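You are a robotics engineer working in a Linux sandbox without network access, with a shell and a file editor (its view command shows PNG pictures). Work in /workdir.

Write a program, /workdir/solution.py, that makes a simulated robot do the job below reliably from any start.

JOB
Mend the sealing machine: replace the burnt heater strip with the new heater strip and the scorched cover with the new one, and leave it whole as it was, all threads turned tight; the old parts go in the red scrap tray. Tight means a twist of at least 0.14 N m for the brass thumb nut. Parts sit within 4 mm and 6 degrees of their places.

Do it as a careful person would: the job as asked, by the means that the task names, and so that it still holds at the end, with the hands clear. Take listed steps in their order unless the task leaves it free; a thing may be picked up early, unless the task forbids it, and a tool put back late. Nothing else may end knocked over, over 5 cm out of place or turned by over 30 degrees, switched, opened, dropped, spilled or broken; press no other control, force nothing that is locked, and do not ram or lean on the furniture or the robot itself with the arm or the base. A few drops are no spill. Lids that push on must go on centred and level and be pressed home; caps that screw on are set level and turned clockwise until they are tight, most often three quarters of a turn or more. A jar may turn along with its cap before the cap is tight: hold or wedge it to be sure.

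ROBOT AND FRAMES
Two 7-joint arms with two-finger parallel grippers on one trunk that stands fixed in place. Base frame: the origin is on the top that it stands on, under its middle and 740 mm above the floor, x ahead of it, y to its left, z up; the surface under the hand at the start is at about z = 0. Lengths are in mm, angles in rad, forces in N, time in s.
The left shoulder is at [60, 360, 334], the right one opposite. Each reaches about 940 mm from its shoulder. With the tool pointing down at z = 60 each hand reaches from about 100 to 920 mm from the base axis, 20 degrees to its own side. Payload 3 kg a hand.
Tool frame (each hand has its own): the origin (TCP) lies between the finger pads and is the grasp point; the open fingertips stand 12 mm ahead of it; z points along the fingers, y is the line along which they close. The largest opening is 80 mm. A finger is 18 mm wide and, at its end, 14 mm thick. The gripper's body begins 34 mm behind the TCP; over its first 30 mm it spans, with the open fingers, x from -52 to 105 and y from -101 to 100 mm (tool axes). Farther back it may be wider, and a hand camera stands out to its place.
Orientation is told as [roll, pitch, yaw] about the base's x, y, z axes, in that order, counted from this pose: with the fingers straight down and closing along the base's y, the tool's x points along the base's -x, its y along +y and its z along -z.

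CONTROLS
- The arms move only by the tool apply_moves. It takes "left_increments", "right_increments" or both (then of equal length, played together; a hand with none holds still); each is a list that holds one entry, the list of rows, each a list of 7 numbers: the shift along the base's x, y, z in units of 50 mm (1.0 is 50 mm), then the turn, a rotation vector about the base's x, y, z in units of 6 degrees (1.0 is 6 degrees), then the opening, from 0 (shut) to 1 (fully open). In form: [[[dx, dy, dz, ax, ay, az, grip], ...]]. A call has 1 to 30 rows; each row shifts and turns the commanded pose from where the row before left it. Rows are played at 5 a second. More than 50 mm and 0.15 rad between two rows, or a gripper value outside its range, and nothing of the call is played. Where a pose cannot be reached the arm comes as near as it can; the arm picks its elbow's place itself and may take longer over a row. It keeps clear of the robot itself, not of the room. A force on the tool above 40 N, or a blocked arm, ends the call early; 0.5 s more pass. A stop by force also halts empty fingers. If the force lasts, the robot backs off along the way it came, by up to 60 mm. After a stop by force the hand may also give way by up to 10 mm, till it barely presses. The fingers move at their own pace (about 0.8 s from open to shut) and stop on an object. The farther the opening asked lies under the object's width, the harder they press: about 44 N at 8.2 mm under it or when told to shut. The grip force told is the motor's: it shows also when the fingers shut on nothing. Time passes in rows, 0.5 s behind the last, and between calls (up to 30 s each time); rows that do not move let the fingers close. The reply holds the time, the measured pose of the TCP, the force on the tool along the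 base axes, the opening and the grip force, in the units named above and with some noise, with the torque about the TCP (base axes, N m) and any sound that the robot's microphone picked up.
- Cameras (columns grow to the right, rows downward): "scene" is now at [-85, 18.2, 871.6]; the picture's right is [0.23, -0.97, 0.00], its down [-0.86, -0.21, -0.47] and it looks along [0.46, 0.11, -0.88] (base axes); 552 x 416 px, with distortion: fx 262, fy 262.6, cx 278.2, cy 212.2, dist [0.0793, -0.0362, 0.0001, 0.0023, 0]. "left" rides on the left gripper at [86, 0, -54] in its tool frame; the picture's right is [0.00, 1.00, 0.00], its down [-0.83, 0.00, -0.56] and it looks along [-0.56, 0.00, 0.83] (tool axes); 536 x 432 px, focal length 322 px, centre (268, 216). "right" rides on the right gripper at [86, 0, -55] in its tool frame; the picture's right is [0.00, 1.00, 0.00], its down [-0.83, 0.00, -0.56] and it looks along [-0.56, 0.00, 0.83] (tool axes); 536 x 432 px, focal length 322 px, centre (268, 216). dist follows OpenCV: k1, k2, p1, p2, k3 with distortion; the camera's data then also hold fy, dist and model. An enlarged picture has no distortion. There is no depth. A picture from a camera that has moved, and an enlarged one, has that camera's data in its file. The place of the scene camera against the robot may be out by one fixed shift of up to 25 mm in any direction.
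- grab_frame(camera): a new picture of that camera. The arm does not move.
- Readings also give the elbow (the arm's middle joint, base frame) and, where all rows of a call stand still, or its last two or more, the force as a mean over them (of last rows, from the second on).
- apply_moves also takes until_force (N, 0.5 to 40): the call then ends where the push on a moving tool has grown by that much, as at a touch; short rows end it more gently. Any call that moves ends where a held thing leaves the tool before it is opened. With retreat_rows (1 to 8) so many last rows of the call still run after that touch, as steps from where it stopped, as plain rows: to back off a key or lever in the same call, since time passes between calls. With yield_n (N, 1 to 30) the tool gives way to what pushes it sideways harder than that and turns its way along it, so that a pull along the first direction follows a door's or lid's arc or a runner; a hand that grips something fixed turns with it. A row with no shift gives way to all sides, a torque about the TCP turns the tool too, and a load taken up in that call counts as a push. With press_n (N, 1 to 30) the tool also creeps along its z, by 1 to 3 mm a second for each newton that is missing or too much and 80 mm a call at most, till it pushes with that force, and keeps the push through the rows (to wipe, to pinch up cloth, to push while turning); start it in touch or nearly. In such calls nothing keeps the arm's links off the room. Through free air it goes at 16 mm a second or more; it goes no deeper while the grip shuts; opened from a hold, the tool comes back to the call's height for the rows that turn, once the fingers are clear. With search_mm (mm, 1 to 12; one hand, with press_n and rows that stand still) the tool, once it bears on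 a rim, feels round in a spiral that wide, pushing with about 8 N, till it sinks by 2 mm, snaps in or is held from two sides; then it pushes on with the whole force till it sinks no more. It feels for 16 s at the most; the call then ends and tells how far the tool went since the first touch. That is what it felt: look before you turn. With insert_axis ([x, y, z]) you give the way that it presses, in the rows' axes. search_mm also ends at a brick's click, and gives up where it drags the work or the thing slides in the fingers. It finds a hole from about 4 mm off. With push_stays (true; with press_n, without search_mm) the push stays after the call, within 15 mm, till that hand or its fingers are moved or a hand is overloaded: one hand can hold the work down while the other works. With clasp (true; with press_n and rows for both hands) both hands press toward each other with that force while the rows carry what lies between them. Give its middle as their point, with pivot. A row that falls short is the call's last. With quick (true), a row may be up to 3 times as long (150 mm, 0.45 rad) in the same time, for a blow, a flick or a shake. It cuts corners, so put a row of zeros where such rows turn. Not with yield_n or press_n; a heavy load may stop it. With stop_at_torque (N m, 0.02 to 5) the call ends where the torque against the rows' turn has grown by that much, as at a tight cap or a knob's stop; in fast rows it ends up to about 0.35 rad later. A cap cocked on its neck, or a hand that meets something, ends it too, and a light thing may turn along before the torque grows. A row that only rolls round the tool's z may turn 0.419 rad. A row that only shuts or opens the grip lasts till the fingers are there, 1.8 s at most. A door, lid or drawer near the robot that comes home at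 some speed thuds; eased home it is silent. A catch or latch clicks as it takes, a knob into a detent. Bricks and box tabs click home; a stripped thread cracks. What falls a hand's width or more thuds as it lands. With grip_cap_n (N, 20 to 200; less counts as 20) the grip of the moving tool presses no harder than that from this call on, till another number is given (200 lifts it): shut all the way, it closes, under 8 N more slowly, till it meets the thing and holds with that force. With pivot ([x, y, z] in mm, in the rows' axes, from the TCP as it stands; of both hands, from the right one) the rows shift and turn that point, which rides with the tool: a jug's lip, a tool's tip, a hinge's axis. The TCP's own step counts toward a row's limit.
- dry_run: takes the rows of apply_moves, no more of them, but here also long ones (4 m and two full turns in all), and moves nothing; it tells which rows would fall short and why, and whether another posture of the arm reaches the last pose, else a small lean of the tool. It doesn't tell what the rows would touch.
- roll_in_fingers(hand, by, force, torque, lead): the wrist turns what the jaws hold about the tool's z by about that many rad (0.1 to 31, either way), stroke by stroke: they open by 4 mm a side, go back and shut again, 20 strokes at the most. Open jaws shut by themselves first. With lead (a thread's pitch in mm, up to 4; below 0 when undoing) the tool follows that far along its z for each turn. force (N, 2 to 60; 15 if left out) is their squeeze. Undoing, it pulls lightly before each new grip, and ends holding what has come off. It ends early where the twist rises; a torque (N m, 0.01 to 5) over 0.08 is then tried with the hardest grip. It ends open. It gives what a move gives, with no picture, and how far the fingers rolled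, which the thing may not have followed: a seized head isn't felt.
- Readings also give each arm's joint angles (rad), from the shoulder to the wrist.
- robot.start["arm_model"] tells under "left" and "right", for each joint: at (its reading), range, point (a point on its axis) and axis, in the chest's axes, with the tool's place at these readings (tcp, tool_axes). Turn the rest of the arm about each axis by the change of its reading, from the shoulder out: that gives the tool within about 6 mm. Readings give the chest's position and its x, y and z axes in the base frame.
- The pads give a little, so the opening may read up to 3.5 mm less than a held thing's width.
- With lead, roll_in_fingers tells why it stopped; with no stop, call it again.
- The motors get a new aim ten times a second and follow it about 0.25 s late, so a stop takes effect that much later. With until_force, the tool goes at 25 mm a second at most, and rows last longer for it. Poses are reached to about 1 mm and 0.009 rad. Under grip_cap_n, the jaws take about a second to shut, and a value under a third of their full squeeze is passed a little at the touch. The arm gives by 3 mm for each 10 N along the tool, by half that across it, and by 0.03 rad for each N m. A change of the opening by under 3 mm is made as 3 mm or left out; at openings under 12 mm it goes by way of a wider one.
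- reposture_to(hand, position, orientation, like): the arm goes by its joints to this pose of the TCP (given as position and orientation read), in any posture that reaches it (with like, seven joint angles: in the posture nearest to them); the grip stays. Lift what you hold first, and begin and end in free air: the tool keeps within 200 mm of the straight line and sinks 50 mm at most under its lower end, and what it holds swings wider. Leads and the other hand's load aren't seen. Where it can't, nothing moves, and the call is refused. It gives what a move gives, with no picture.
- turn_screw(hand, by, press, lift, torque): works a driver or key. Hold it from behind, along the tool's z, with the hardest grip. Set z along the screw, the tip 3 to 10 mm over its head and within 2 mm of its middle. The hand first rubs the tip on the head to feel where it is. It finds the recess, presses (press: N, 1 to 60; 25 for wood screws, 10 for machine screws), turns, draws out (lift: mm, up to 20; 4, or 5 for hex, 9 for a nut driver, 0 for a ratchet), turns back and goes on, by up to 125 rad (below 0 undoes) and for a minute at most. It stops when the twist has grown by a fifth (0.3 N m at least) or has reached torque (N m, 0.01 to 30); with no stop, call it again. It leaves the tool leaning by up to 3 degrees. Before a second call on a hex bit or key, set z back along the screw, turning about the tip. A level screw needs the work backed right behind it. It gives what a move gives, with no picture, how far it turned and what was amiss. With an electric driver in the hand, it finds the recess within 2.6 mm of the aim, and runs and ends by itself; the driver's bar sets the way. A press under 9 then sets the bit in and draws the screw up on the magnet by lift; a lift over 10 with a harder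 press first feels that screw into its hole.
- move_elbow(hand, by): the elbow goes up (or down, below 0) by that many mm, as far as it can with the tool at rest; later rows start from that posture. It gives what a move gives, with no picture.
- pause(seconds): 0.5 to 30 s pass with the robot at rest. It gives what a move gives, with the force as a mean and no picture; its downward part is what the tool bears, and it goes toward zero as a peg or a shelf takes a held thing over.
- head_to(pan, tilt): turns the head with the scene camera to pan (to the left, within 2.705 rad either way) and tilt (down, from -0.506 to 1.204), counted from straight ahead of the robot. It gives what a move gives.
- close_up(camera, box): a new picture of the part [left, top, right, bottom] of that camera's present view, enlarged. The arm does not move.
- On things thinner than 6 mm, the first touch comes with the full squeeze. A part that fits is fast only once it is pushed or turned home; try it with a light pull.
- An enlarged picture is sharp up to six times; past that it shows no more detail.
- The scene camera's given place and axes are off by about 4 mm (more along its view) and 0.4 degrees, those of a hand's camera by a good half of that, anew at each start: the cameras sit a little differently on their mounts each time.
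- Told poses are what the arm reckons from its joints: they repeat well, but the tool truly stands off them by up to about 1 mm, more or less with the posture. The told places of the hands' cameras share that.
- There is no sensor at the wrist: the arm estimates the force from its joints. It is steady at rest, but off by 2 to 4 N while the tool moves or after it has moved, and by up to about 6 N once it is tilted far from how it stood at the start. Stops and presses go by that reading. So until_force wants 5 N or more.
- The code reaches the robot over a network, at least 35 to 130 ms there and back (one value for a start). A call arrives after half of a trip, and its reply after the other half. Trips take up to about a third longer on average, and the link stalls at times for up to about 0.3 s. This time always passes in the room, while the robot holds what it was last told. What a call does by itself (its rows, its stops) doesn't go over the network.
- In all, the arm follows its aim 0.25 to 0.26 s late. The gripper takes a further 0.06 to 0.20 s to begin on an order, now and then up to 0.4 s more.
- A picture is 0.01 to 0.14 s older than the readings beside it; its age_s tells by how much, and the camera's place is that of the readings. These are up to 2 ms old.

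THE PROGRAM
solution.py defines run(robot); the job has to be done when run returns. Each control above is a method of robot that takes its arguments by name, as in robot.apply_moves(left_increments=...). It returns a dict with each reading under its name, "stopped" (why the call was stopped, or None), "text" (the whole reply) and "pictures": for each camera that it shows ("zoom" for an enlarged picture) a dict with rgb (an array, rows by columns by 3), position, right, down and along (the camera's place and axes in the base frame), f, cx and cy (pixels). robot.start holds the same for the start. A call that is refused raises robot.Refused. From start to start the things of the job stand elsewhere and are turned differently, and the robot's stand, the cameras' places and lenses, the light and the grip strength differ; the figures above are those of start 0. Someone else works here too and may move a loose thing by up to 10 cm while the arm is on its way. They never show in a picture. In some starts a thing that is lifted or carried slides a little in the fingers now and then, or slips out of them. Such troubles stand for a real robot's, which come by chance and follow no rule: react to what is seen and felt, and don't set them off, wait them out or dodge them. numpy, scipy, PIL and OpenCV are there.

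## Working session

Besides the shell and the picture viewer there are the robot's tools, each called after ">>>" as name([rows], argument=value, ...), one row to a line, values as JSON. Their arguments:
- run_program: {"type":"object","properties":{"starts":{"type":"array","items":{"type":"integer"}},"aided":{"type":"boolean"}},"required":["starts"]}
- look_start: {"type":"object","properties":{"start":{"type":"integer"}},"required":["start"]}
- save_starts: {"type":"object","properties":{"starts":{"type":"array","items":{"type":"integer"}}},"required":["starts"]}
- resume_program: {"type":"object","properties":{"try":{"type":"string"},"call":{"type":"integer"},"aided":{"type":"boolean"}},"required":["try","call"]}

Start 0 reads:
time_s: 0.0
left_position: [386.7, 562.1, 308.8]
left_orientation: [0.002, 0.0, -0.001]
left_contact_force: [0.0, 0.0, 0.0]
left_torque: [0.0, 0.0, 0.0]
left_width: 79.9
left_grasp_force: 0.0
left_joint angles: [-0.543, -0.478, -0.012, 2.616, -0.007, 1.004, -0.552]
left_elbow: [-1.9, 323.0, 652.0]
right_position: [594.9, 111.8, 298.4]
right_orientation: [0.0, 0.0, 0.0]
right_contact_force: [0.0, 0.0, 0.0]
right_torque: [0.0, 0.0, 0.0]
right_width: 79.9
right_grasp_force: 0.0
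right_joint angles: [0.682, 0.555, 0.054, 1.367, -0.03, 1.222, 0.738]
right_elbow: [241.0, -207.1, 559.0]
chest position: [-0.0, 0.1, 334.1]
chest axes: [[1.0, -0.0004, 0.0], [0.0004, 1.0, 0.0], [0.0, 0.0, 1.0]]
head pan, tilt: [0.237, 1.075]
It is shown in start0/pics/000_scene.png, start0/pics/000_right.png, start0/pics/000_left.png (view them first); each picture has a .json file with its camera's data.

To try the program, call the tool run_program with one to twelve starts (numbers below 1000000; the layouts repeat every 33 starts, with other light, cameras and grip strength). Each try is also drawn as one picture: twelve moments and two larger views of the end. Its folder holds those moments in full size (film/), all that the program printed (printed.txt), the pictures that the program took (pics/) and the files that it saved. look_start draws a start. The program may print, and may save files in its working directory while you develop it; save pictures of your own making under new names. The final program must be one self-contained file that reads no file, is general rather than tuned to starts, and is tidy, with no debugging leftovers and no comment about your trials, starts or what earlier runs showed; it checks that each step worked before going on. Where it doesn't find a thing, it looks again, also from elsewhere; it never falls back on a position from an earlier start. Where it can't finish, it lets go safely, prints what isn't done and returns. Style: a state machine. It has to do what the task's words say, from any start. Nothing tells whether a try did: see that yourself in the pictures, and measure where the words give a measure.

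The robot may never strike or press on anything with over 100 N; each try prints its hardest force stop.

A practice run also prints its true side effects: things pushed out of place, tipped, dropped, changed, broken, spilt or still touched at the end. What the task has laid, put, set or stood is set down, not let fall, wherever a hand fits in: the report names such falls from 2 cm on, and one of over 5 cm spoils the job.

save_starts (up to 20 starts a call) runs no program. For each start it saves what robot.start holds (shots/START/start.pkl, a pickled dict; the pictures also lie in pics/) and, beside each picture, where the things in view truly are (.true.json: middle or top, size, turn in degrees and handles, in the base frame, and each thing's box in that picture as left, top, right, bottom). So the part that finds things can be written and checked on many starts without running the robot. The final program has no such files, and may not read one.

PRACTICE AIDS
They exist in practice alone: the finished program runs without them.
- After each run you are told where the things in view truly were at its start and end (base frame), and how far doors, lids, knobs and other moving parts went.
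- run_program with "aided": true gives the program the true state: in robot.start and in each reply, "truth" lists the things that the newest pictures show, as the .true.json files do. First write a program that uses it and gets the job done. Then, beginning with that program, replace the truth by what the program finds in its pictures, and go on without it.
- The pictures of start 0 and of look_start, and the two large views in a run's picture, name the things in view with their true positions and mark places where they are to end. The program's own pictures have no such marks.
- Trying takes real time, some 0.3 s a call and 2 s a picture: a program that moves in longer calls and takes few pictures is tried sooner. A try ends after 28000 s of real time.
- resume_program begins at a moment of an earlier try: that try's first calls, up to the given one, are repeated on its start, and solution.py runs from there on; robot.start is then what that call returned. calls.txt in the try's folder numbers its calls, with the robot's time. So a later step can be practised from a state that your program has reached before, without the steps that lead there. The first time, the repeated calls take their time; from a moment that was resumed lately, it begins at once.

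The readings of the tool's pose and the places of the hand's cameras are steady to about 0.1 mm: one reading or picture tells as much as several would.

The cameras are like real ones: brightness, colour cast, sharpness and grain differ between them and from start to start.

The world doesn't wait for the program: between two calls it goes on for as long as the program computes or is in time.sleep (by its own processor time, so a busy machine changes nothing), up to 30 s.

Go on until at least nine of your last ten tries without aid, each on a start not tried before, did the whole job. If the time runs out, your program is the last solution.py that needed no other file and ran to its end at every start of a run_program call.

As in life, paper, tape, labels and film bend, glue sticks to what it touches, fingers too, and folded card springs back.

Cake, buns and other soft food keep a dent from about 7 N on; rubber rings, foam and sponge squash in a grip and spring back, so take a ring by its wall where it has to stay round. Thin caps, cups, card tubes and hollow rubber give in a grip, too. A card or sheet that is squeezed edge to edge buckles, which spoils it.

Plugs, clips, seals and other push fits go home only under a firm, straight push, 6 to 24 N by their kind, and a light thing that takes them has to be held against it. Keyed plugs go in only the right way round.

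```bash
cd /workdir; ls -laR . | head -60; for f in start0/pics/*.json; do echo $f; cat $f; echo; done; nproc; free -g; python3 -V; pip list 2>/dev/null
```

```text
.:
total 16
drwxr-xr-x  4 agent agent 4096 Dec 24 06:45 .
drwxr-xr-x 22 root  root  4096 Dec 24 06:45 ..
drwxr-xr-x  2 agent agent 4096 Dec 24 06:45 pics
drwxr-xr-x  3 agent agent 4096 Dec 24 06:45 start0

./pics:
total 8
drwxr-xr-x 2 agent agent 4096 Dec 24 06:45 .
drwxr-xr-x 4 agent agent 4096 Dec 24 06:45 ..

./start0:
total 12
drwxr-xr-x 3 agent agent 4096 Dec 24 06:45 .
drwxr-xr-x 4 agent agent 4096 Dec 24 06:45 ..
drwxr-xr-x 2 agent agent 4096 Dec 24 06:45 pics

./start0/pics:
total 908
drwxr-xr-x 2 agent agent   4096 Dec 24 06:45 .
drwxr-xr-x 3 agent agent   4096 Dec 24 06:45 ..
-rw-r--r-- 1 agent agent    192 Jan  1  1970 000_left.json
-rw-r--r-- 1 agent agent 304239 Jan  1  1970 000_left.png
-rw-r--r-- 1 agent agent    190 Jan  1  1970 000_right.json
-rw-r--r-- 1 agent agent 270726 Jan  1  1970 000_right.png
-rw-r--r-- 1 agent agent    270 Jan  1  1970 000_scene.json
-rw-r--r-- 1 agent agent 327030 Jan  1  1970 000_scene.png
start0/pics/000_left.json
{"position": [300.4, 562.2, 364.3], "right": [0.0036, 1.0, 0.0026], "down": [0.8265, -0.0045, 0.5629], "along": [0.5629, 0.0002, -0.8266], "f": 321.5, "cx": 268.0, "cy": 216.0, "age_s": 0.038}
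start0/pics/000_right.json
{"position": [508.5, 112.0, 352.9], "right": [0.0011, 1.0, 0.0016], "down": [0.8267, -0.002, 0.5626], "along": [0.5626, 0.0007, -0.8267], "f": 321.5, "cx": 268.0, "cy": 216.0, "age_s": 0.05}
start0/pics/000_scene.json
{"position": [-85.0, 18.2, 871.6], "right": [0.2343, -0.9722, 0.0], "down": [-0.8555, -0.2062, -0.4749], "along": [0.4617, 0.1113, -0.88], "f": 262.0, "cx": 278.2, "cy": 212.2, "fy": 262.6, "dist": [0.0793, -0.0362, 0.0001, 0.0023, 0], "model": "radial", "age_s": 0.034}
2
               total        used        free      shared  buff/cache   available
Mem:               3           0           3           0           0           3
Swap:              0           0           0
Python 3.13.15
```

View /workdir/start0/pics/000_scene.png

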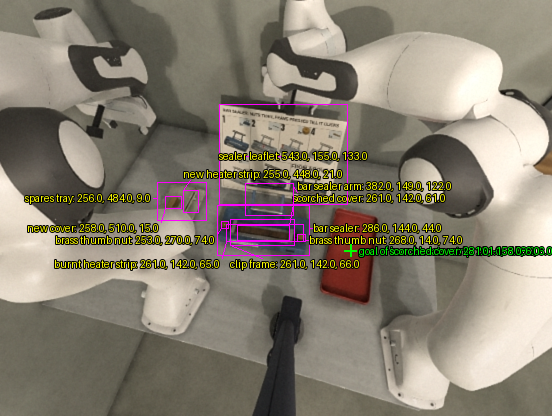

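View /workdir/start0/pics/000_right.png

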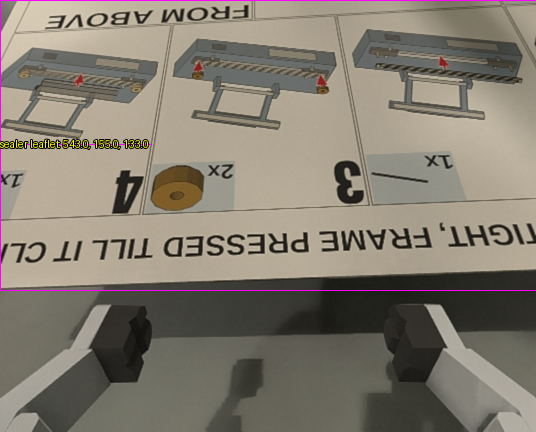

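View /workdir/start0/pics/000_left.png

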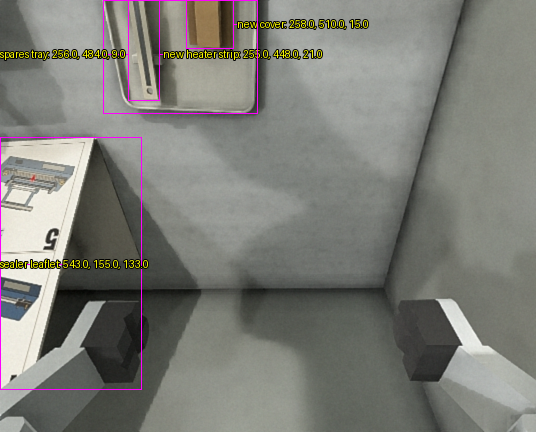

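>>> save_starts(starts=[0,1,2,3,4,5,6,7,8,9,10,11,12,13,14,15,16,17,18,19])

```text
shots/0: start.pkl, pics/000_scene.true.json, pics/000_right.true.json, pics/000_left.true.json
shots/1: start.pkl, pics/000_scene.true.json, pics/000_right.true.json, pics/000_left.true.json
shots/2: start.pkl, pics/000_scene.true.json, pics/000_right.true.json, pics/000_left.true.json
shots/3: start.pkl, pics/000_scene.true.json, pics/000_right.true.json, pics/000_left.true.json
shots/4: start.pkl, pics/000_scene.true.json, pics/000_right.true.json, pics/000_left.true.json
shots/5: start.pkl, pics/000_scene.true.json, pics/000_right.true.json, pics/000_left.true.json
shots/6: start.pkl, pics/000_scene.true.json, pics/000_right.true.json, pics/000_left.true.json
shots/7: start.pkl, pics/000_scene.true.json, pics/000_right.true.json, pics/000_left.true.json
shots/8: start.pkl, pics/000_scene.true.json, pics/000_right.true.json, pics/000_left.true.json
shots/9: start.pkl, pics/000_scene.true.json, pics/000_right.true.json, pics/000_left.true.json
shots/10: start.pkl, pics/000_scene.true.json, pics/000_right.true.json, pics/000_left.true.json
shots/11: start.pkl, pics/000_scene.true.json, pics/000_right.true.json, pics/000_left.true.json
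shots/12: start.pkl, pics/000_scene.true.json, pics/000_right.true.json, pics/000_left.true.json
shots/13: start.pkl, pics/000_scene.true.json, pics/000_right.true.json, pics/000_left.true.json
shots/14: start.pkl, pics/000_scene.true.json, pics/000_right.true.json, pics/000_left.true.json
shots/15: start.pkl, pics/000_scene.true.json, pics/000_right.true.json, pics/000_left.true.json
shots/16: start.pkl, pics/000_scene.true.json, pics/000_right.true.json, pics/000_left.true.json
shots/17: start.pkl, pics/000_scene.true.json, pics/000_right.true.json, pics/000_left.true.json
shots/18: start.pkl, pics/000_scene.true.json, pics/000_right.true.json, pics/000_left.true.json
shots/19: start.pkl, pics/000_scene.true.json, pics/000_right.true.json, pics/000_left.true.json
```

>>> look_start(start=1)

```text
time_s: 0.0
left_position: [464.6, 485.2, 368.8]
left_orientation: [0.0, 0.002, 0.001]
left_contact_force: [0.0, 0.0, 0.0]
left_torque: [0.0, 0.0, 0.0]
left_width: 80.0
left_grasp_force: 0.0
left_joint angles: [-0.304, -0.405, 0.003, 2.395, 0.002, 1.152, -0.3]
left_elbow: [14.0, 345.1, 657.0]
right_position: [518.3, 97.7, 316.3]
right_orientation: [0.002, 0.0, -0.002]
right_contact_force: [0.0, 0.0, 0.0]
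right_torque: [0.0, 0.0, 0.0]
right_width: 80.0
right_grasp_force: 0.0
right_joint angles: [-0.005, 0.483, 0.946, 1.672, -0.417, 1.201, 1.042]
right_elbow: [250.1, -294.0, 591.0]
chest position: [-0.1, 0.1, 333.9]
chest axes: [[1.0, -0.0004, 0.0], [0.0004, 1.0, 0.0], [0.0, 0.0, 1.0]]
head pan, tilt: [0.222, 1.066]
pictures: runs/002_start1/pics/000_scene.png, runs/002_start1/pics/000_right.png, runs/002_start1/pics/000_left.png
```

```bash
cd /workdir; ls . runs runs/*; for f in shots/0/pics/*.true.json; do echo $f; cat $f; echo; done; python3 -c "
import pickle
s=pickle.load(open('shots/0/start.pkl','rb'))
for k,v in s.items():
    if k=='pictures':
        for c,p in v.items(): print(c,{a:(b if a!='rgb' else b.shape) for a,b in p.items()})
    else: print(k,':',v)
"
```

```text
.:
pics
runs
shots
start0

runs:
002_start1

runs/002_start1:
pics
shots/0/pics/000_left.true.json
{"time_s": 0.0, "things": [{"name": "bar sealer", "centre": [286.0, 144.0, 44.0], "size": [300.0, 120.0, 88.0], "yaw": -87.0, "tilt": 0, "foot_top_z": [0.0, 88.0]}, {"name": "new heater strip", "centre": [255.0, 448.0, 21.0], "size": [272.0, 14.0, 5.0], "yaw": -3.0, "tilt": 0, "foot_top_z": [18.0, 23.0], "box": [128, 0, 159, 100]}, {"name": "new cover", "centre": [258.0, 510.0, 15.0], "size": [172.0, 42.0, 18.0], "yaw": -3.0, "tilt": 0, "foot_top_z": [6.0, 24.0], "box": [186, 0, 233, 48]}, {"name": "clip frame", "centre": [261.0, 142.0, 66.0], "size": [204.0, 46.0, 24.0], "yaw": -87.0, "tilt": 0, "foot_top_z": [54.0, 78.0]}, {"name": "brass thumb nut", "centre": [253.0, 270.0, 74.0], "size": [22.0, 22.0, 14.0], "yaw": -87.0, "tilt": 0, "foot_top_z": [67.0, 81.0]}, {"name": "brass thumb nut", "centre": [268.0, 14.0, 74.0], "size": [22.0, 22.0, 14.0], "yaw": -87.0, "tilt": 0, "foot_top_z": [67.0, 81.0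]}, {"name": "burnt heater strip", "centre": [261.0, 142.0, 65.0], "size": [272.0, 14.0, 5.0], "yaw": -87.0, "tilt": 0, "foot_top_z": [62.0, 67.0]}, {"name": "scorched cover", "centre": [261.0, 142.0, 61.0], "size": [172.0, 42.0, 18.0], "yaw": -87.0, "tilt": 0, "foot_top_z": [52.0, 70.0]}, {"name": "red scrap tray", "top": [281.0, -158.0, 6.0], "size": [140.0, 300.0], "yaw": -92.0}, {"name": "sealer leaflet", "centre": [543.0, 155.0, 133.0], "size": [420.0, 193.0, 265.0], "yaw": -87.0, "tilt": 0, "foot_top_z": [0.0, 265.0], "box": [0, 137, 141, 389]}, {"name": "bar sealer arm", "centre": [382.0, 149.0, 122.0], "moves": "turns", "axis": [-0.06, 1.0, 0.0], "pivot": [334.0, 146.0, 82.0], "now": 135.0, "shut_open": [0.0, 135.0]}, {"name": "spares tray", "centre": [256.0, 484.0, 9.0], "size": [140.0, 300.0, 18.0], "yaw": -93.0, "tilt": 0, "foot_top_z": [0.0, 18.0], "box": [103, 0, 257, 113]}]}
shots/0/pics/000_right.true.json
{"time_s": 0.0, "things": [{"name": "bar sealer", "centre": [286.0, 144.0, 44.0], "size": [300.0, 120.0, 88.0], "yaw": -87.0, "tilt": 0, "foot_top_z": [0.0, 88.0]}, {"name": "new heater strip", "centre": [255.0, 448.0, 21.0], "size": [272.0, 14.0, 5.0], "yaw": -3.0, "tilt": 0, "foot_top_z": [18.0, 23.0]}, {"name": "new cover", "centre": [258.0, 510.0, 15.0], "size": [172.0, 42.0, 18.0], "yaw": -3.0, "tilt": 0, "foot_top_z": [6.0, 24.0]}, {"name": "clip frame", "centre": [261.0, 142.0, 66.0], "size": [204.0, 46.0, 24.0], "yaw": -87.0, "tilt": 0, "foot_top_z": [54.0, 78.0]}, {"name": "brass thumb nut", "centre": [253.0, 270.0, 74.0], "size": [22.0, 22.0, 14.0], "yaw": -87.0, "tilt": 0, "foot_top_z": [67.0, 81.0]}, {"name": "brass thumb nut", "centre": [268.0, 14.0, 74.0], "size": [22.0, 22.0, 14.0], "yaw": -87.0, "tilt": 0, "foot_top_z": [67.0, 81.0]}, {"name":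 "burnt heater strip", "centre": [261.0, 142.0, 65.0], "size": [272.0, 14.0, 5.0], "yaw": -87.0, "tilt": 0, "foot_top_z": [62.0, 67.0]}, {"name": "scorched cover", "centre": [261.0, 142.0, 61.0], "size": [172.0, 42.0, 18.0], "yaw": -87.0, "tilt": 0, "foot_top_z": [52.0, 70.0]}, {"name": "red scrap tray", "top": [281.0, -158.0, 6.0], "size": [140.0, 300.0], "yaw": -92.0}, {"name": "sealer leaflet", "centre": [543.0, 155.0, 133.0], "size": [420.0, 193.0, 265.0], "yaw": -87.0, "tilt": 0, "foot_top_z": [0.0, 265.0], "box": [0, 0, 536, 290]}, {"name": "bar sealer arm", "centre": [382.0, 149.0, 122.0], "moves": "turns", "axis": [-0.06, 1.0, 0.0], "pivot": [334.0, 146.0, 82.0], "now": 135.0, "shut_open": [0.0, 135.0]}, {"name": "spares tray", "centre": [256.0, 484.0, 9.0], "size": [140.0, 300.0, 18.0], "yaw": -93.0, "tilt": 0, "foot_top_z": [0.0, 18.0]}]}
shots/0/pics/000_scene.true.json
{"time_s": 0.0, "things": [{"name": "bar sealer", "centre": [286.0, 144.0, 44.0], "size": [300.0, 120.0, 88.0], "yaw": -87.0, "tilt": 0, "foot_top_z": [0.0, 88.0], "box": [217, 205, 309, 255]}, {"name": "new heater strip", "centre": [255.0, 448.0, 21.0], "size": [272.0, 14.0, 5.0], "yaw": -3.0, "tilt": 0, "foot_top_z": [18.0, 23.0], "box": [183, 190, 198, 212]}, {"name": "new cover", "centre": [258.0, 510.0, 15.0], "size": [172.0, 42.0, 18.0], "yaw": -3.0, "tilt": 0, "foot_top_z": [6.0, 24.0], "box": [165, 196, 181, 208]}, {"name": "clip frame", "centre": [261.0, 142.0, 66.0], "size": [204.0, 46.0, 24.0], "yaw": -87.0, "tilt": 0, "foot_top_z": [54.0, 78.0], "box": [230, 219, 294, 245]}, {"name": "brass thumb nut", "centre": [253.0, 270.0, 74.0], "size": [22.0, 22.0, 14.0], "yaw": -87.0, "tilt": 0, "foot_top_z": [67.0, 81.0], "box": [221, 221, 228, 228]}, {"name": "brass thumb nut", "centre": [268.0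, 14.0, 74.0], "size": [22.0, 22.0, 14.0], "yaw": -87.0, "tilt": 0, "foot_top_z": [67.0, 81.0], "box": [297, 234, 305, 241]}, {"name": "burnt heater strip", "centre": [261.0, 142.0, 65.0], "size": [272.0, 14.0, 5.0], "yaw": -87.0, "tilt": 0, "foot_top_z": [62.0, 67.0], "box": [226, 224, 303, 241]}, {"name": "scorched cover", "centre": [261.0, 142.0, 61.0], "size": [172.0, 42.0, 18.0], "yaw": -87.0, "tilt": 0, "foot_top_z": [52.0, 70.0], "box": [237, 225, 289, 240]}, {"name": "red scrap tray", "top": [281.0, -158.0, 6.0], "size": [140.0, 300.0], "yaw": -92.0}, {"name": "sealer leaflet", "centre": [543.0, 155.0, 133.0], "size": [420.0, 193.0, 265.0], "yaw": -87.0, "tilt": 0, "foot_top_z": [0.0, 265.0], "box": [219, 104, 347, 204]}, {"name": "bar sealer arm", "centre": [382.0, 149.0, 122.0], "moves": "turns", "axis": [-0.06, 1.0, 0.0], "pivot": [334.0, 146.0, 82.0], "now": 135.0, "shut_open": [0.0, 135.0], "box": [245, 183, 293, 215]}, {"name": "spares tray", "centre": [256.0, 484.0, 9.0], "size": [140.0, 300.0, 18.0], "yaw": -93.0, "tilt": 0, "foot_top_z": [0.0, 18.0], "box": [157, 182, 206, 220]}]}
stopped : None
text : time_s: 0.0
left_position: [386.7, 562.1, 308.8]
left_orientation: [0.002, 0.0, -0.001]
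left_contact_force: [0.0, 0.0, 0.0]
left_torque: [0.0, 0.0, 0.0]
left_width: 79.9
left_grasp_force: 0.0
left_joint angles: [-0.543, -0.478, -0.012, 2.616, -0.007, 1.004, -0.552]
left_elbow: [-1.9, 323.0, 652.0]
right_position: [594.9, 111.8, 298.4]
right_orientation: [0.0, 0.0, 0.0]
right_contact_force: [0.0, 0.0, 0.0]
right_torque: [0.0, 0.0, 0.0]
right_width: 79.9
right_grasp_force: 0.0
right_joint angles: [0.682, 0.555, 0.054, 1.367, -0.03, 1.222, 0.738]
right_elbow: [241.0, -207.1, 559.0]
chest position: [-0.0, 0.1, 334.1]
chest axes: [[1.0, -0.0004, 0.0], [0.0004, 1.0, 0.0], [0.0, 0.0, 1.0]]
head pan, tilt: [0.237, 1.075]
time_s : 0.0
left_position : [386.7, 562.1, 308.8]
left_orientation : [0.002, 0.0, -0.001]
left_contact_force : [0.0, 0.0, 0.0]
left_torque : [0.0, 0.0, 0.0]
left_width : 79.9
left_grasp_force : 0.0
left_joint angles : [-0.543, -0.478, -0.012, 2.616, -0.007, 1.004, -0.552]
left_elbow : [-1.9, 323.0, 652.0]
right_position : [594.9, 111.8, 298.4]
right_orientation : [0.0, 0.0, 0.0]
right_contact_force : [0.0, 0.0, 0.0]
right_torque : [0.0, 0.0, 0.0]
right_width : 79.9
right_grasp_force : 0.0
right_joint angles : [0.682, 0.555, 0.054, 1.367, -0.03, 1.222, 0.738]
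right_elbow : [241.0, -207.1, 559.0]
chest position : [-0.0, 0.1, 334.1]
chest axes : [[1.0, -0.0004, 0.0], [0.0004, 1.0, 0.0], [0.0, 0.0, 1.0]]
head pan, tilt : [0.237, 1.075]
scene {'position': array([-85. ,  18.2, 871.6]), 'right': array([ 0.2343, -0.9722,  0.    ]), 'down': array([-0.8555, -0.2062, -0.4749]), 'along': array([ 0.4617,  0.1113, -0.88  ]), 'f': 262.0, 'cx': 278.2, 'cy': 212.2, 'fy': 262.6, 'dist': array([ 0.0793, -0.0362,  0.0001,  0.0023,  0.    ]), 'model': 'radial', 'age_s': 0.034, 'rgb': (416, 552, 3)}
right {'position': array([508.5, 112. , 352.9]), 'right': array([0.0011, 1.    , 0.0016]), 'down': array([ 0.8267, -0.002 ,  0.5626]), 'along': array([ 5.626e-01,  7.000e-04, -8.267e-01]), 'f': 321.5, 'cx': 268.0, 'cy': 216.0, 'age_s': 0.05, 'rgb': (432, 536, 3)}
left {'position': array([300.4, 562.2, 364.3]), 'right': array([0.0036, 1.    , 0.0026]), 'down': array([ 0.8265, -0.0045,  0.5629]), 'along': array([ 5.629e-01,  2.000e-04, -8.266e-01]), 'f': 321.5, 'cx': 268.0, 'cy': 216.0, 'age_s': 0.038, 'rgb': (432, 536, 3)}
arm_model : {'left': {'at': [-0.54245, -0.47909, -0.01169, 2.61712, -0.00733, 1.00269, -0.551], 'range': [[-2.86234, 2.86234], [-1.72788, 1.72788], [-2.86234, 2.86234], [0.10472, 3.03687], [-2.86234, 2.86234], [-0.57596, 3.12414], [-3.64774, 2.07694]], 'point': [[60.0, 360.0, 0.0], [60.0, 360.0, 0.0], [-64.7, 284.8, 280.5], [-2.5, 323.4, 318.5], [311.2, 516.1, 181.7], [311.2, 516.1, 181.7], [386.3, 562.1, 74.8]], 'axis': [[0.0, 0.0, -1.0], [-0.5162, 0.8565, 0.0], [0.3947, 0.2379, -0.8875], [-0.525, 0.8511, -0.0054], [-0.7193, -0.4403, 0.5373], [-0.5217, 0.8532, 0.0008], [-0.0003, -0.0011, 1.0]], 'slides': [False, False, False, False, False, False, False], 'tcp': [386.3, 562.2, -25.2], 'tool_axes': [[-1.0, 0.0022, -0.0002], [0.0022, 1.0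, 0.0011], [0.0003, 0.0011, -1.0]]}, 'right': {'at': [0.68295, 0.55484, 0.05358, 1.36572, -0.02985, 1.22208, 0.73897], 'range': [[-2.86234, 2.86234], [-1.72788, 1.72788], [-2.86234, 2.86234], [0.10472, 3.03687], [-2.86234, 2.86234], [-0.57596, 3.12414], [-3.64774, 2.07694]], 'point': [[60.0, -360.0, 0.0], [60.0, -360.0, 0.0], [189.1, -254.9, 268.6], [240.7, -207.3, 225.2], [530.0, 52.8, 171.4], [530.0, 52.8, 171.4], [595.0, 112.1, 64.4]], 'axis': [[0.0, 0.0, 1.0], [-0.6311, 0.7757, 0.0], [0.4087, 0.3325, 0.85], [-0.6655, 0.7459, 0.0282], [0.6947, 0.6328, -0.342], [-0.6733, 0.7393, 0.0001], [-0.0004, -0.0002, -1.0]], 'slides': [False, False, False, False, False, False, False], 'tcp': [594.9, 112.0, -35.6], 'tool_axes': [[-1.0, 0.0002, 0.0004], [0.0002, 1.0, -0.0001], [-0.0004, -0.0002, -1.0]]}}
```

View /workdir/runs/002_start1/pics/000_scene.png

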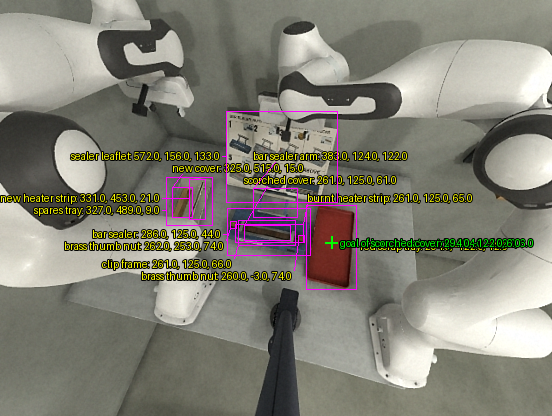

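>>> save_starts(starts=[20,21,22,23,24,25,26,27,28,29,30,31,32])

```text
shots/20: start.pkl, pics/000_scene.true.json, pics/000_right.true.json, pics/000_left.true.json
shots/21: start.pkl, pics/000_scene.true.json, pics/000_right.true.json, pics/000_left.true.json
shots/22: start.pkl, pics/000_scene.true.json, pics/000_right.true.json, pics/000_left.true.json
shots/23: start.pkl, pics/000_scene.true.json, pics/000_right.true.json, pics/000_left.true.json
shots/24: start.pkl, pics/000_scene.true.json, pics/000_right.true.json, pics/000_left.true.json
shots/25: start.pkl, pics/000_scene.true.json, pics/000_right.true.json, pics/000_left.true.json
shots/26: start.pkl, pics/000_scene.true.json, pics/000_right.true.json, pics/000_left.true.json
shots/27: start.pkl, pics/000_scene.true.json, pics/000_right.true.json, pics/000_left.true.json
shots/28: start.pkl, pics/000_scene.true.json, pics/000_right.true.json, pics/000_left.true.json
shots/29: start.pkl, pics/000_scene.true.json, pics/000_right.true.json, pics/000_left.true.json
shots/30: start.pkl, pics/000_scene.true.json, pics/000_right.true.json, pics/000_left.true.json
shots/31: start.pkl, pics/000_scene.true.json, pics/000_right.true.json, pics/000_left.true.json
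shots/32: start.pkl, pics/000_scene.true.json, pics/000_right.true.json, pics/000_left.true.json
```

```bash
cd /workdir; mkdir -p tools; cat > tools/tab.py <<'E'
import json,pickle,glob
for s in range(33):
    try: t=json.load(open(f'shots/{s}/pics/000_scene.true.json'))['things']
    except Exception as e: continue
    st=pickle.load(open(f'shots/{s}/start.pkl','rb'))
    out=[]
    for x in t:
        n=x['name']
        if n in('bar sealer','new heater strip','new cover','red scrap tray','sealer leaflet','spares tray'):
            c=x.get('centre',x.get('top'))
            out.append(f"{n.split()[-1][:4]}{[int(v) for v in c]}@{x['yaw']:.0f}")
    print(s,' '.join(out),'L',st['left_position'],'R',st['right_position'], len(t))
E
python3 tools/tab.py; python3 - <<'E'
import json
from collections import defaultdict
d=defaultdict(set)
import glob
for f in glob.glob('/workdir/shots/*/pics/000_scene.true.json'):
    for x in json.load(open(f))['things']:
        d[x['name']].add(str(x.get('size'))+str(x.get('foot_top_z'))+str(x.get('now')))
for k,v in d.items(): print(k,v)
E
```

```text
0 seal[286, 144, 44]@-87 stri[255, 448, 21]@-3 cove[258, 510, 15]@-3 tray[281, -158, 6]@-92 leaf[543, 155, 133]@-87 tray[256, 484, 9]@-93 L [386.7, 562.1, 308.8] R [594.9, 111.8, 298.4] 12
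1 seal[286, 125, 44]@-90 stri[331, 453, 21]@5 cove[325, 515, 15]@5 tray[294, -122, 6]@-90 leaf[572, 156, 133]@-90 tray[327, 489, 9]@-85 tray[294, -122, 12]@-90 L [464.6, 485.2, 368.8] R [518.3, 97.7, 316.3] 13
2 seal[289, 152, 44]@-85 stri[307, 454, 21]@-6 cove[314, 516, 15]@-6 tray[255, -157, 6]@-100 leaf[560, 158, 133]@-90 tray[311, 490, 9]@-96 tray[255, -157, 12]@-100 L [462.6, 487.2, 351.4] R [483.8, 29.2, 281.5] 13
3 seal[236, 151, 44]@-87 stri[295, 435, 21]@-6 cove[302, 496, 15]@-6 tray[372, -163, 6]@-95 leaf[519, 156, 133]@-90 tray[299, 471, 9]@-96 L [372.2, 466.6, 328.4] R [594.7, 76.5, 319.1] 12
4 seal[274, 157, 44]@-90 stri[331, 432, 21]@3 cove[328, 494, 15]@3 tray[264, -164, 6]@-85 leaf[544, 161, 133]@-90 tray[329, 468, 9]@-87 L [467.4, 483.1, 369.7] R [551.0, 98.2, 322.7] 12
5 seal[228, 122, 44]@-93 stri[281, 413, 21]@0 cove[282, 475, 15]@0 tray[225, -146, 6]@-92 leaf[500, 152, 133]@-90 tray[282, 449, 9]@-90 L [444.8, 533.0, 372.8] R [527.0, 35.2, 294.0] 12
6 seal[285, 133, 44]@-94 stri[289, 458, 21]@14 cove[273, 518, 15]@14 tray[283, -155, 6]@-80 leaf[582, 176, 133]@-90 tray[280, 493, 9]@-76 L [451.0, 498.2, 350.9] R [558.2, 41.8, 365.3] 12
7 seal[272, 152, 44]@-91 stri[361, 442, 21]@-6 cove[367, 504, 15]@-6 tray[246, -129, 6]@-82 leaf[552, 154, 133]@-89 tray[364, 478, 9]@-96 L [463.8, 492.1, 295.9] R [549.3, 106.1, 329.5] 12
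8 seal[284, 113, 44]@-94 stri[288, 461, 21]@12 cove[275, 522, 15]@12 tray[253, -160, 6]@-101 tray[280, 496, 9]@-78 leaf[578, 159, 133]@-89 L [382.2, 463.6, 272.1] R [476.2, 92.7, 362.6] 12
9 seal[270, 158, 44]@-90 stri[265, 436, 21]@-3 cove[269, 498, 15]@-3 tray[239, -97, 6]@-86 leaf[571, 151, 133]@-91 tray[267, 472, 9]@-93 tray[239, -97, 12]@-86 L [295.7, 449.7, 336.1] R [531.8, 96.9, 280.7] 13
10 seal[270, 158, 44]@-90 stri[322, 457, 21]@3 cove[319, 519, 15]@3 tray[266, -155, 6]@-90 leaf[520, 155, 133]@-93 tray[320, 493, 9]@-87 L [355.3, 535.9, 339.6] R [601.1, 71.1, 278.4] 12
11 seal[287, 121, 44]@-90 stri[279, 439, 21]@-8 cove[288, 501, 15]@-8 tray[294, -156, 6]@-85 leaf[538, 159, 133]@-91 tray[284, 475, 9]@-98 L [467.9, 482.1, 347.3] R [597.9, 107.9, 290.5] 12
12 seal[270, 158, 44]@-90 stri[307, 433, 21]@5 cove[301, 495, 15]@5 tray[273, -139, 6]@-77 leaf[558, 150, 133]@-89 tray[303, 469, 9]@-85 L [354.4, 490.3, 355.1] R [586.6, 14.1, 305.1] 12
13 seal[290, 135, 44]@-94 stri[266, 462, 21]@-17 cove[284, 522, 15]@-17 tray[239, -157, 6]@-99 leaf[526, 155, 133]@-92 tray[277, 497, 9]@-107 L [353.4, 421.0, 320.2] R [623.5, 26.9, 309.6] 12
14 seal[274, 140, 44]@-91 stri[326, 426, 21]@0 cove[268, 482, 15]@-176 tray[248, -145, 6]@-102 leaf[547, 156, 133]@-93 tray[326, 462, 9]@-90 L [375.1, 541.4, 313.4] R [557.5, 51.0, 306.7] 12
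15 seal[280, 153, 44]@-92 stri[314, 451, 21]@-4 cove[319, 513, 15]@-4 tray[254, -141, 6]@-94 leaf[543, 157, 133]@-87 tray[317, 487, 9]@-94 L [396.7, 529.8, 360.5] R [587.4, 28.3, 362.3] 12
16 seal[273, 151, 44]@-90 stri[348, 444, 21]@7 cove[340, 506, 15]@7 tray[257, -137, 6]@-105 leaf[545, 156, 133]@-90 tray[343, 480, 9]@-83 tray[257, -137, 12]@-105 L [307.8, 443.0, 340.9] R [563.9, 19.8, 265.0] 13
17 seal[283, 143, 44]@-91 stri[356, 440, 21]@-8 cove[365, 501, 15]@-8 tray[216, -147, 6]@-76 leaf[576, 157, 133]@-89 tray[361, 476, 9]@-98 L [457.1, 491.8, 343.7] R [551.8, 94.4, 336.4] 12
18 seal[282, 97, 44]@-88 stri[318, 410, 21]@3 cove[314, 472, 15]@3 tray[247, -181, 6]@-82 leaf[562, 105, 133]@-86 tray[316, 446, 9]@-87 L [486.9, 462.4, 276.0] R [554.3, 77.7, 307.6] 12
19 seal[270, 158, 44]@-90 stri[283, 470, 21]@4 cove[320, 519, 15]@-172 tray[284, -161, 6]@-92 leaf[560, 158, 133]@-90 tray[280, 506, 9]@-86 tray[284, -161, 12]@-92 L [444.7, 530.9, 286.4] R [516.6, 21.6, 274.6] 13
20 seal[273, 109, 44]@-90 stri[261, 474, 21]@12 cove[258, 521, 15]@11 tray[326, -162, 6]@-88 leaf[521, 154, 133]@-94 tray[254, 509, 9]@-78 tray[326, -162, 12]@-88 L [450.2, 479.2, 373.0] R [576.9, 55.3, 282.4] 13
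21 seal[279, 145, 44]@-91 stri[353, 468, 21]@13 cove[303, 516, 15]@-169 tray[240, -163, 6]@-74 leaf[539, 160, 133]@-88 tray[345, 504, 9]@-77 L [419.5, 524.4, 358.2] R [483.5, 34.7, 343.4] 12
22 seal[287, 156, 44]@-91 stri[306, 438, 21]@-7 cove[313, 499, 15]@-7 tray[256, -141, 6]@-108 leaf[560, 158, 133]@-90 tray[310, 474, 9]@-97 L [426.8, 518.2, 357.0] R [554.5, 75.7, 312.1] 12
23 seal[284, 67, 44]@-90 stri[271, 401, 21]@-6 cove[277, 462, 15]@-6 tray[315, -217, 6]@-87 leaf[557, 110, 133]@-89 tray[275, 437, 9]@-96 L [474.6, 475.3, 363.3] R [484.8, 21.6, 361.2] 12
24 seal[225, 91, 44]@-90 stri[309, 404, 21]@-2 cove[312, 466, 15]@-2 tray[289, -214, 6]@-90 leaf[455, 102, 133]@-92 tray[311, 440, 9]@-92 tray[289, -214, 12]@-90 L [447.7, 501.4, 321.2] R [485.0, 10.0, 268.0] 13
25 seal[289, 113, 44]@-93 stri[293, 455, 21]@-13 cove[307, 515, 15]@-13 tray[255, -164, 6]@-94 leaf[526, 156, 133]@-94 tray[301, 490, 9]@-103 tray[255, -164, 12]@-94 L [353.5, 492.8, 341.3] R [530.2, 40.8, 295.4] 13
26 seal[286, 122, 44]@-91 stri[290, 450, 21]@-10 cove[301, 511, 15]@-10 tray[238, -159, 6]@-90 leaf[560, 158, 133]@-90 tray[296, 485, 9]@-100 L [334.2, 470.5, 303.4] R [556.5, 93.6, 298.6] 12
27 seal[283, 139, 44]@-92 stri[337, 457, 21]@-5 cove[343, 518, 15]@-5 tray[297, -166, 6]@-93 leaf[560, 158, 133]@-90 tray[340, 493, 9]@-95 tray[297, -166, 12]@-93 L [290.6, 430.7, 354.4] R [485.7, 0.6, 304.6] 13
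28 seal[284, 156, 44]@-92 stri[322, 450, 21]@-5 cove[328, 512, 15]@-5 tray[373, -160, 6]@-93 leaf[535, 157, 133]@-86 tray[325, 486, 9]@-95 L [378.4, 507.8, 344.2] R [528.2, 85.9, 367.8] 12
29 seal[270, 158, 44]@-90 stri[344, 442, 21]@8 cove[337, 518, 15]@-175 tray[230, -130, 6]@-78 leaf[560, 158, 133]@-90 tray[339, 478, 9]@-82 L [412.4, 530.1, 313.4] R [557.4, 52.1, 303.2] 12
30 seal[229, 156, 44]@-89 stri[272, 458, 21]@5 cove[267, 520, 15]@5 tray[203, -136, 6]@-95 leaf[487, 155, 133]@-92 tray[269, 494, 9]@-85 L [418.3, 534.2, 343.3] R [565.9, 19.8, 292.2] 12
31 seal[289, 54, 44]@-87 stri[345, 359, 21]@-3 cove[348, 421, 15]@-3 tray[320, -263, 6]@-84 leaf[560, 58, 133]@-90 tray[347, 395, 9]@-93 L [546.5, 409.3, 293.1] R [639.6, -45.4, 278.3] 12
32 seal[220, 58, 44]@-90 cove[282, 422, 15]@2 tray[299, -262, 6]@-85 leaf[529, 58, 133]@-89 tray[283, 396, 9]@-88 L [519.3, 411.5, 286.5] R [485.0, -21.8, 349.9] 8
bar sealer {'[300.0, 120.0, 88.0][0.0, 88.0]None'}
new heater strip {'[272.0, 14.0, 5.0][18.0, 23.0]None'}
new cover {'[172.0, 42.0, 18.0][6.0, 24.0]None'}
clip frame {'[204.0, 46.0, 24.0][54.0, 78.0]None'}
brass thumb nut {'[22.0, 22.0, 14.0][67.0, 81.0]None'}
burnt heater strip {'[272.0, 14.0, 5.0][62.0, 67.0]None'}
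scorched cover {'[172.0, 42.0, 18.0][52.0, 70.0]None'}
red scrap tray {'[140.0, 300.0]NoneNone', '[150.0, 310.0, 24.0][0.0, 24.0]None'}
sealer leaflet {'[420.0, 193.0, 265.0][0.0, 265.0]None'}
spares tray {'[140.0, 300.0, 18.0][0.0, 18.0]None'}
bar sealer arm {'NoneNone135.0'}
```

```bash
cd /workdir; cat > tools/lib.py <<'E'
import numpy as np, cv2, json, pickle
from scipy.spatial.transform import Rotation as Rot
R0=np.diag([-1.,1.,-1.])
def rot_of(rpy): return Rot.from_euler('xyz',rpy).as_matrix()@R0
def rpy_of(R): return Rot.from_matrix(R@R0.T).as_euler('xyz')
class H:
    def __init__(s,robot):
        s.r=robot; s.last=robot.start; s.grip={'left':1.,'right':1.}; s.n=0
    def upd(s,rep):
        if 'left_position' in rep: s.last=rep
        return rep
    def pos(s,h): return np.array(s.last[h+'_position'],float)
    def rot(s,h): return rot_of(s.last[h+'_orientation'])
    def rows(s,h,p,R=None,g=None,step=40,astep=0.14,n=None):
        p0=s.pos(h);R_0=s.rot(h)
        d=np.array(p,float)-p0
        rv=Rot.from_matrix(R@R_0.T).as_rotvec() if R is not None else np.zeros(3)
        n=n or max(1,int(np.ceil(max(np.linalg.norm(d)/step,np.linalg.norm(rv)/astep))))
        if g is not None: s.grip[h]=g
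        return [list(d/n/50)+list(rv/n/np.radians(6))+[s.grip[h]] for _ in range(n)]
    def go(s,h,p,R=None,g=None,step=40,astep=0.14,n=None,**kw):
        rows=s.rows(h,p,R,g,step,astep,n)
        while rows:
            rep=s.upd(s.r.apply_moves(**{h+'_increments':[rows[:30]]},**kw)); rows=rows[30:]
            if rep['stopped']: break
        s.show(h,rep)
        return rep
    def show(s,h,rep,tag=''):
        print(tag,h,'t',rep['time_s'],'p',rep[h+'_position'],'o',rep[h+'_orientation'],'F',rep[h+'_contact_force'],'T',rep[h+'_torque'],'w',rep[h+'_width'],'gf',rep[h+'_grasp_force'],'stop',rep['stopped'], {k:v for k,v in rep.items() if k not in s.r.start and k!='truth'})
    def save(s,pic,name):
        cv2.imwrite(name+'.png',pic['rgb'][:,:,::-1])
        json.dump({k:(np.asarray(v).tolist()) for k,v in pic.items() if k!='rgb'},open(name+'.json','w'))
    def snap(s,cam,name=None,box=None):
        if box is None: pic=s.r.grab_frame(camera=cam)['pictures'][cam]
        else: pic=s.r.close_up(camera=cam,box=[int(b) for b in box])['pictures']['zoom']
        if name: s.save(pic,name)
        return pic
def Rz(a): return Rot.from_euler('z',a,degrees=True).as_matrix()
def Ry(a): return Rot.from_euler('y',a,degrees=True).as_matrix()
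def Rx(a): return Rot.from_euler('x',a,degrees=True).as_matrix()
def thing(rep,name): return [t for t in rep['truth'] if t['name']==name]
E
cat > tools/mk.sh <<'E'
#!/bin/bash
cat /workdir/tools/lib.py "$1" > /workdir/solution.py
E
chmod +x tools/mk.sh
cat > tools/e1.py <<'E'
def run(robot):
    h=H(robot)
    print(robot.start.get('truth'))
    h.go('right',[450,-150,330])
    h.snap('scene','s0')
    h.snap('scene','s_leaf',[210,95,360,208])
    h.snap('scene','s_leaf1',[215,100,290,156])
    h.snap('scene','s_leaf2',[280,100,355,156])
    h.snap('scene','s_leaf3',[215,150,290,206])
    h.snap('scene','s_leaf4',[280,150,355,206])
    h.snap('scene','s_seal',[210,180,320,263])
    h.snap('scene','s_spare',[130,165,230,240])
    h.go('right',[260,140,260])
    h.snap('right','r1')
    h.go('right',[200,140,200])
    h.snap('right','r2')
    h.go('right',[260,140,200],Ry(25)@R0)
    h.snap('right','r3')
    h.go('left',[250,480,200])
    h.snap('left','l1')
E
tools/mk.sh tools/e1.py
```

```text
(no output)
```

>>> run_program(starts=[0], aided=true)

```text
start 0: the program ran to its end; ended at 11 s after 17 calls; force stops 0; side effects: none; picture: runs/004_start0/film.png
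truly, at the start (base frame, mm): bar sealer middle [286.0, 144.0, 44.0], turned -87.0 degrees; new heater strip middle [255.0, 448.0, 21.0], turned -3.0 degrees; new cover middle [258.0, 510.0, 15.0], turned -3.0 degrees; clip frame middle [261.0, 142.0, 66.0], turned -87.0 degrees; brass thumb nut middle [253.0, 270.0, 74.0], turned -87.0 degrees; brass thumb nut middle [268.0, 14.0, 74.0], turned -87.0 degrees; burnt heater strip middle [261.0, 142.0, 65.0], turned -87.0 degrees; scorched cover middle [261.0, 142.0, 61.0], turned -87.0 degrees; red scrap tray top [281.0, -158.0, 6.0], turned -92.0 degrees; sealer leaflet middle [543.0, 155.0, 133.0], turned -87.0 degrees; bar sealer arm middle [382.0, 149.0, 122.0], turned to 135.0 degrees (shut 0.0, open 135.0); spares tray middle [256.0, 484.0, 9.0], turned -93.0 degrees
truly, at the end (base frame, mm): bar sealer middle [286.0, 144.0, 44.0], turned -87.0 degrees; new heater strip middle [255.0, 448.0, 21.0], turned -3.0 degrees; new cover middle [258.0, 510.0, 15.0], turned -3.0 degrees; clip frame middle [261.0, 142.0, 66.0], turned -87.0 degrees; brass thumb nut middle [253.0, 270.0, 74.0], turned -87.0 degrees; brass thumb nut middle [268.0, 14.0, 74.0], turned -87.0 degrees; burnt heater strip middle [261.0, 142.0, 65.0], turned -87.0 degrees; scorched cover middle [261.0, 142.0, 61.0], turned -87.0 degrees; red scrap tray top [281.0, -158.0, 6.0], turned -92.0 degrees; bar sealer arm middle [382.0, 149.0, 122.0], turned to 135.0 degrees (shut 0.0, open 135.0); spares tray middle [256.0, 484.0, 9.0], turned -93.0 degrees; sealer leaflet middle [543.0, 155.0, 133.0], turned -87.0 degrees; red scrap tray middle [281.0, -158.0, 12.0], turned -92.0 degrees
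truly, parts that move: bar sealer arm turns from 0 (shut) to 135 (open) degrees: 135 at the start, 135 to 135 on the way, 135 at the end
 cover', 'centre': [258.0, 510.0, 15.0], 'size': [172.0, 42.0, 18.0], 'yaw': -3.0, 'tilt': 0, 'foot_top_z': [6.0, 24.0]}, {'name': 'clip frame', 'centre': [261.0, 142.0, 66.0], 'size': [204.0, 46.0, 24.0], 'yaw': -87.0, 'tilt': 0, 'foot_top_z': [54.0, 78.0]}, {'name': 'brass thumb nut', 'centre': [253.0, 270.0, 74.0], 'size': [22.0, 22.0, 14.0], 'yaw': -87.0, 'tilt': 0, 'foot_top_z': [67.0, 81.0]}, {'name': 'brass thumb nut', 'centre': [268.0, 14.0, 74.0], 'size': [22.0, 22.0, 14.0], 'yaw': -87.0, 'tilt': 0, 'foot_top_z': [67.0, 81.0]}, {'name': 'burnt heater strip', 'centre': [261.0, 142.0, 65.0], 'size': [272.0, 14.0, 5.0], 'yaw': -87.0, 'tilt': 0, 'foot_top_z': [62.0, 67.0]}, {'name': 'scorched cover', 'centre': [261.0, 142.0, 61.0], 'size': [172.0, 42.0, 18.0], 'yaw': -87.0, 'tilt': 0, 'foot_top_z': [52.0, 70.0]}, {'name': 'red scrap tray', 'top': [281.0, -158.0, 6.0], 'size': [140.0, 300.0], 'yaw': -92.0}, {'name': 'sealer leaflet', 'centre': [543.0, 155.0, 133.0], 'size': [420.0, 193.0, 265.0], 'yaw': -87.0, 'tilt': 0, 'foot_top_z': [0.0, 265.0]}, {'name': 'bar sealer arm', 'centre': [382.0, 149.0, 122.0], 'moves': 'turns', 'axis': [-0.06, 1.0, 0.0], 'pivot': [334.0, 146.0, 82.0], 'now': 135.0, 'shut_open': [0.0, 135.0]}, {'name': 'spares tray', 'centre': [256.0, 484.0, 9.0], 'size': [140.0, 300.0, 18.0], 'yaw': -93.0, 'tilt': 0, 'foot_top_z': [0.0, 18.0]}]
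 right t 2.2 p [449.1, -150.1, 329.3] o [0.004, -0.001, 0.0] F [-1.7, 1.7, -0.1] T [-0.02, 0.0, 0.13] w 79.9 gf 0.0 stop None {"right joints allow a turn about the tool's z of": [1.571, -4.887]}
 right t 5.2 p [260.5, 140.7, 260.8] o [-0.002, 0.0, 0.0] F [0.5, -0.5, -0.1] T [0.15, -0.04, 0.13] w 79.9 gf 0.2 stop None {"right joints allow a turn about the tool's z of": [0.873, -4.887]}
 right t 6.5 p [200.0, 139.8, 199.4] o [0.0, 0.0, -0.002] F [-1.5, -0.3, 0.0] T [0.18, -0.26, 0.24] w 79.9 gf 0.1 stop None {"right joints allow a turn about the tool's z of": [0.698, -5.061]}
 right t 7.9 p [260.4, 140.0, 200.5] o [0.0, 0.439, 0.0] F [-0.8, 1.1, 0.3] T [-0.01, -0.08, 0.08] w 79.9 gf 0.0 stop None {"right joints allow a turn about the tool's z of": [1.222, -5.411]}
 left t 10.8 p [269.4, 491.6, 215.3] o [0.002, -0.002, -0.001] F [-0.7, 0.8, 1.2] T [-0.09, -0.02, 0.05] w 79.9 gf 0.1 stop None {'left hand out of reach, approached as far as the arm can': "row 5 (row 5: the arm would meet the robot's body; short by 28.0 mm and 0.0 rad)", "left joints allow a turn about the tool's z of": [0.175, -1.745]}
```

```bash
cd /workdir/runs/004_start0; ls . pics film; cat calls.txt
```

```text
.:
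calls.txt
film
film.png
l1.json
l1.png
pics
printed.txt
r1.json
r1.png
r2.json
r2.png
r3.json
r3.png
s0.json
s0.png
s_leaf.json
s_leaf.png
s_leaf1.json
s_leaf1.png
s_leaf2.json
s_leaf2.png
s_leaf3.json
s_leaf3.png
s_leaf4.json
s_leaf4.png
s_seal.json
s_seal.png
s_spare.json
s_spare.png
solution.py

film:
00_0s.png
01_0s.png
02_2s.png
03_2s.png
04_2s.png
05_2s.png
06_8s.png
07_8s.png
08_8s.png
09_8s.png
10_11s.png
11_11s.png

pics:
000_left.json
000_left.png
000_right.json
000_right.png
000_scene.json
000_scene.png
002_scene.json
002_scene.png
003_zoom.json
003_zoom.png
004_zoom.json
004_zoom.png
005_zoom.json
005_zoom.png
006_zoom.json
006_zoom.png
007_zoom.json
007_zoom.png
008_zoom.json
008_zoom.png
009_zoom.json
009_zoom.png
011_right.json
011_right.png
013_right.json
013_right.png
016_right.json
016_right.png
018_left.json
018_left.png
1 2.2 s apply_moves
2 2.2 s grab_frame
3 2.3 s close_up
4 2.4 s close_up
5 2.4 s close_up
6 2.5 s close_up
7 2.6 s close_up
8 2.6 s close_up
9 2.7 s close_up
10 5.2 s apply_moves
11 5.3 s grab_frame
12 6.5 s apply_moves
13 6.5 s grab_frame
14 7.9 s apply_moves
15 7.9 s grab_frame
16 10.8 s apply_moves
17 10.9 s grab_frame
```

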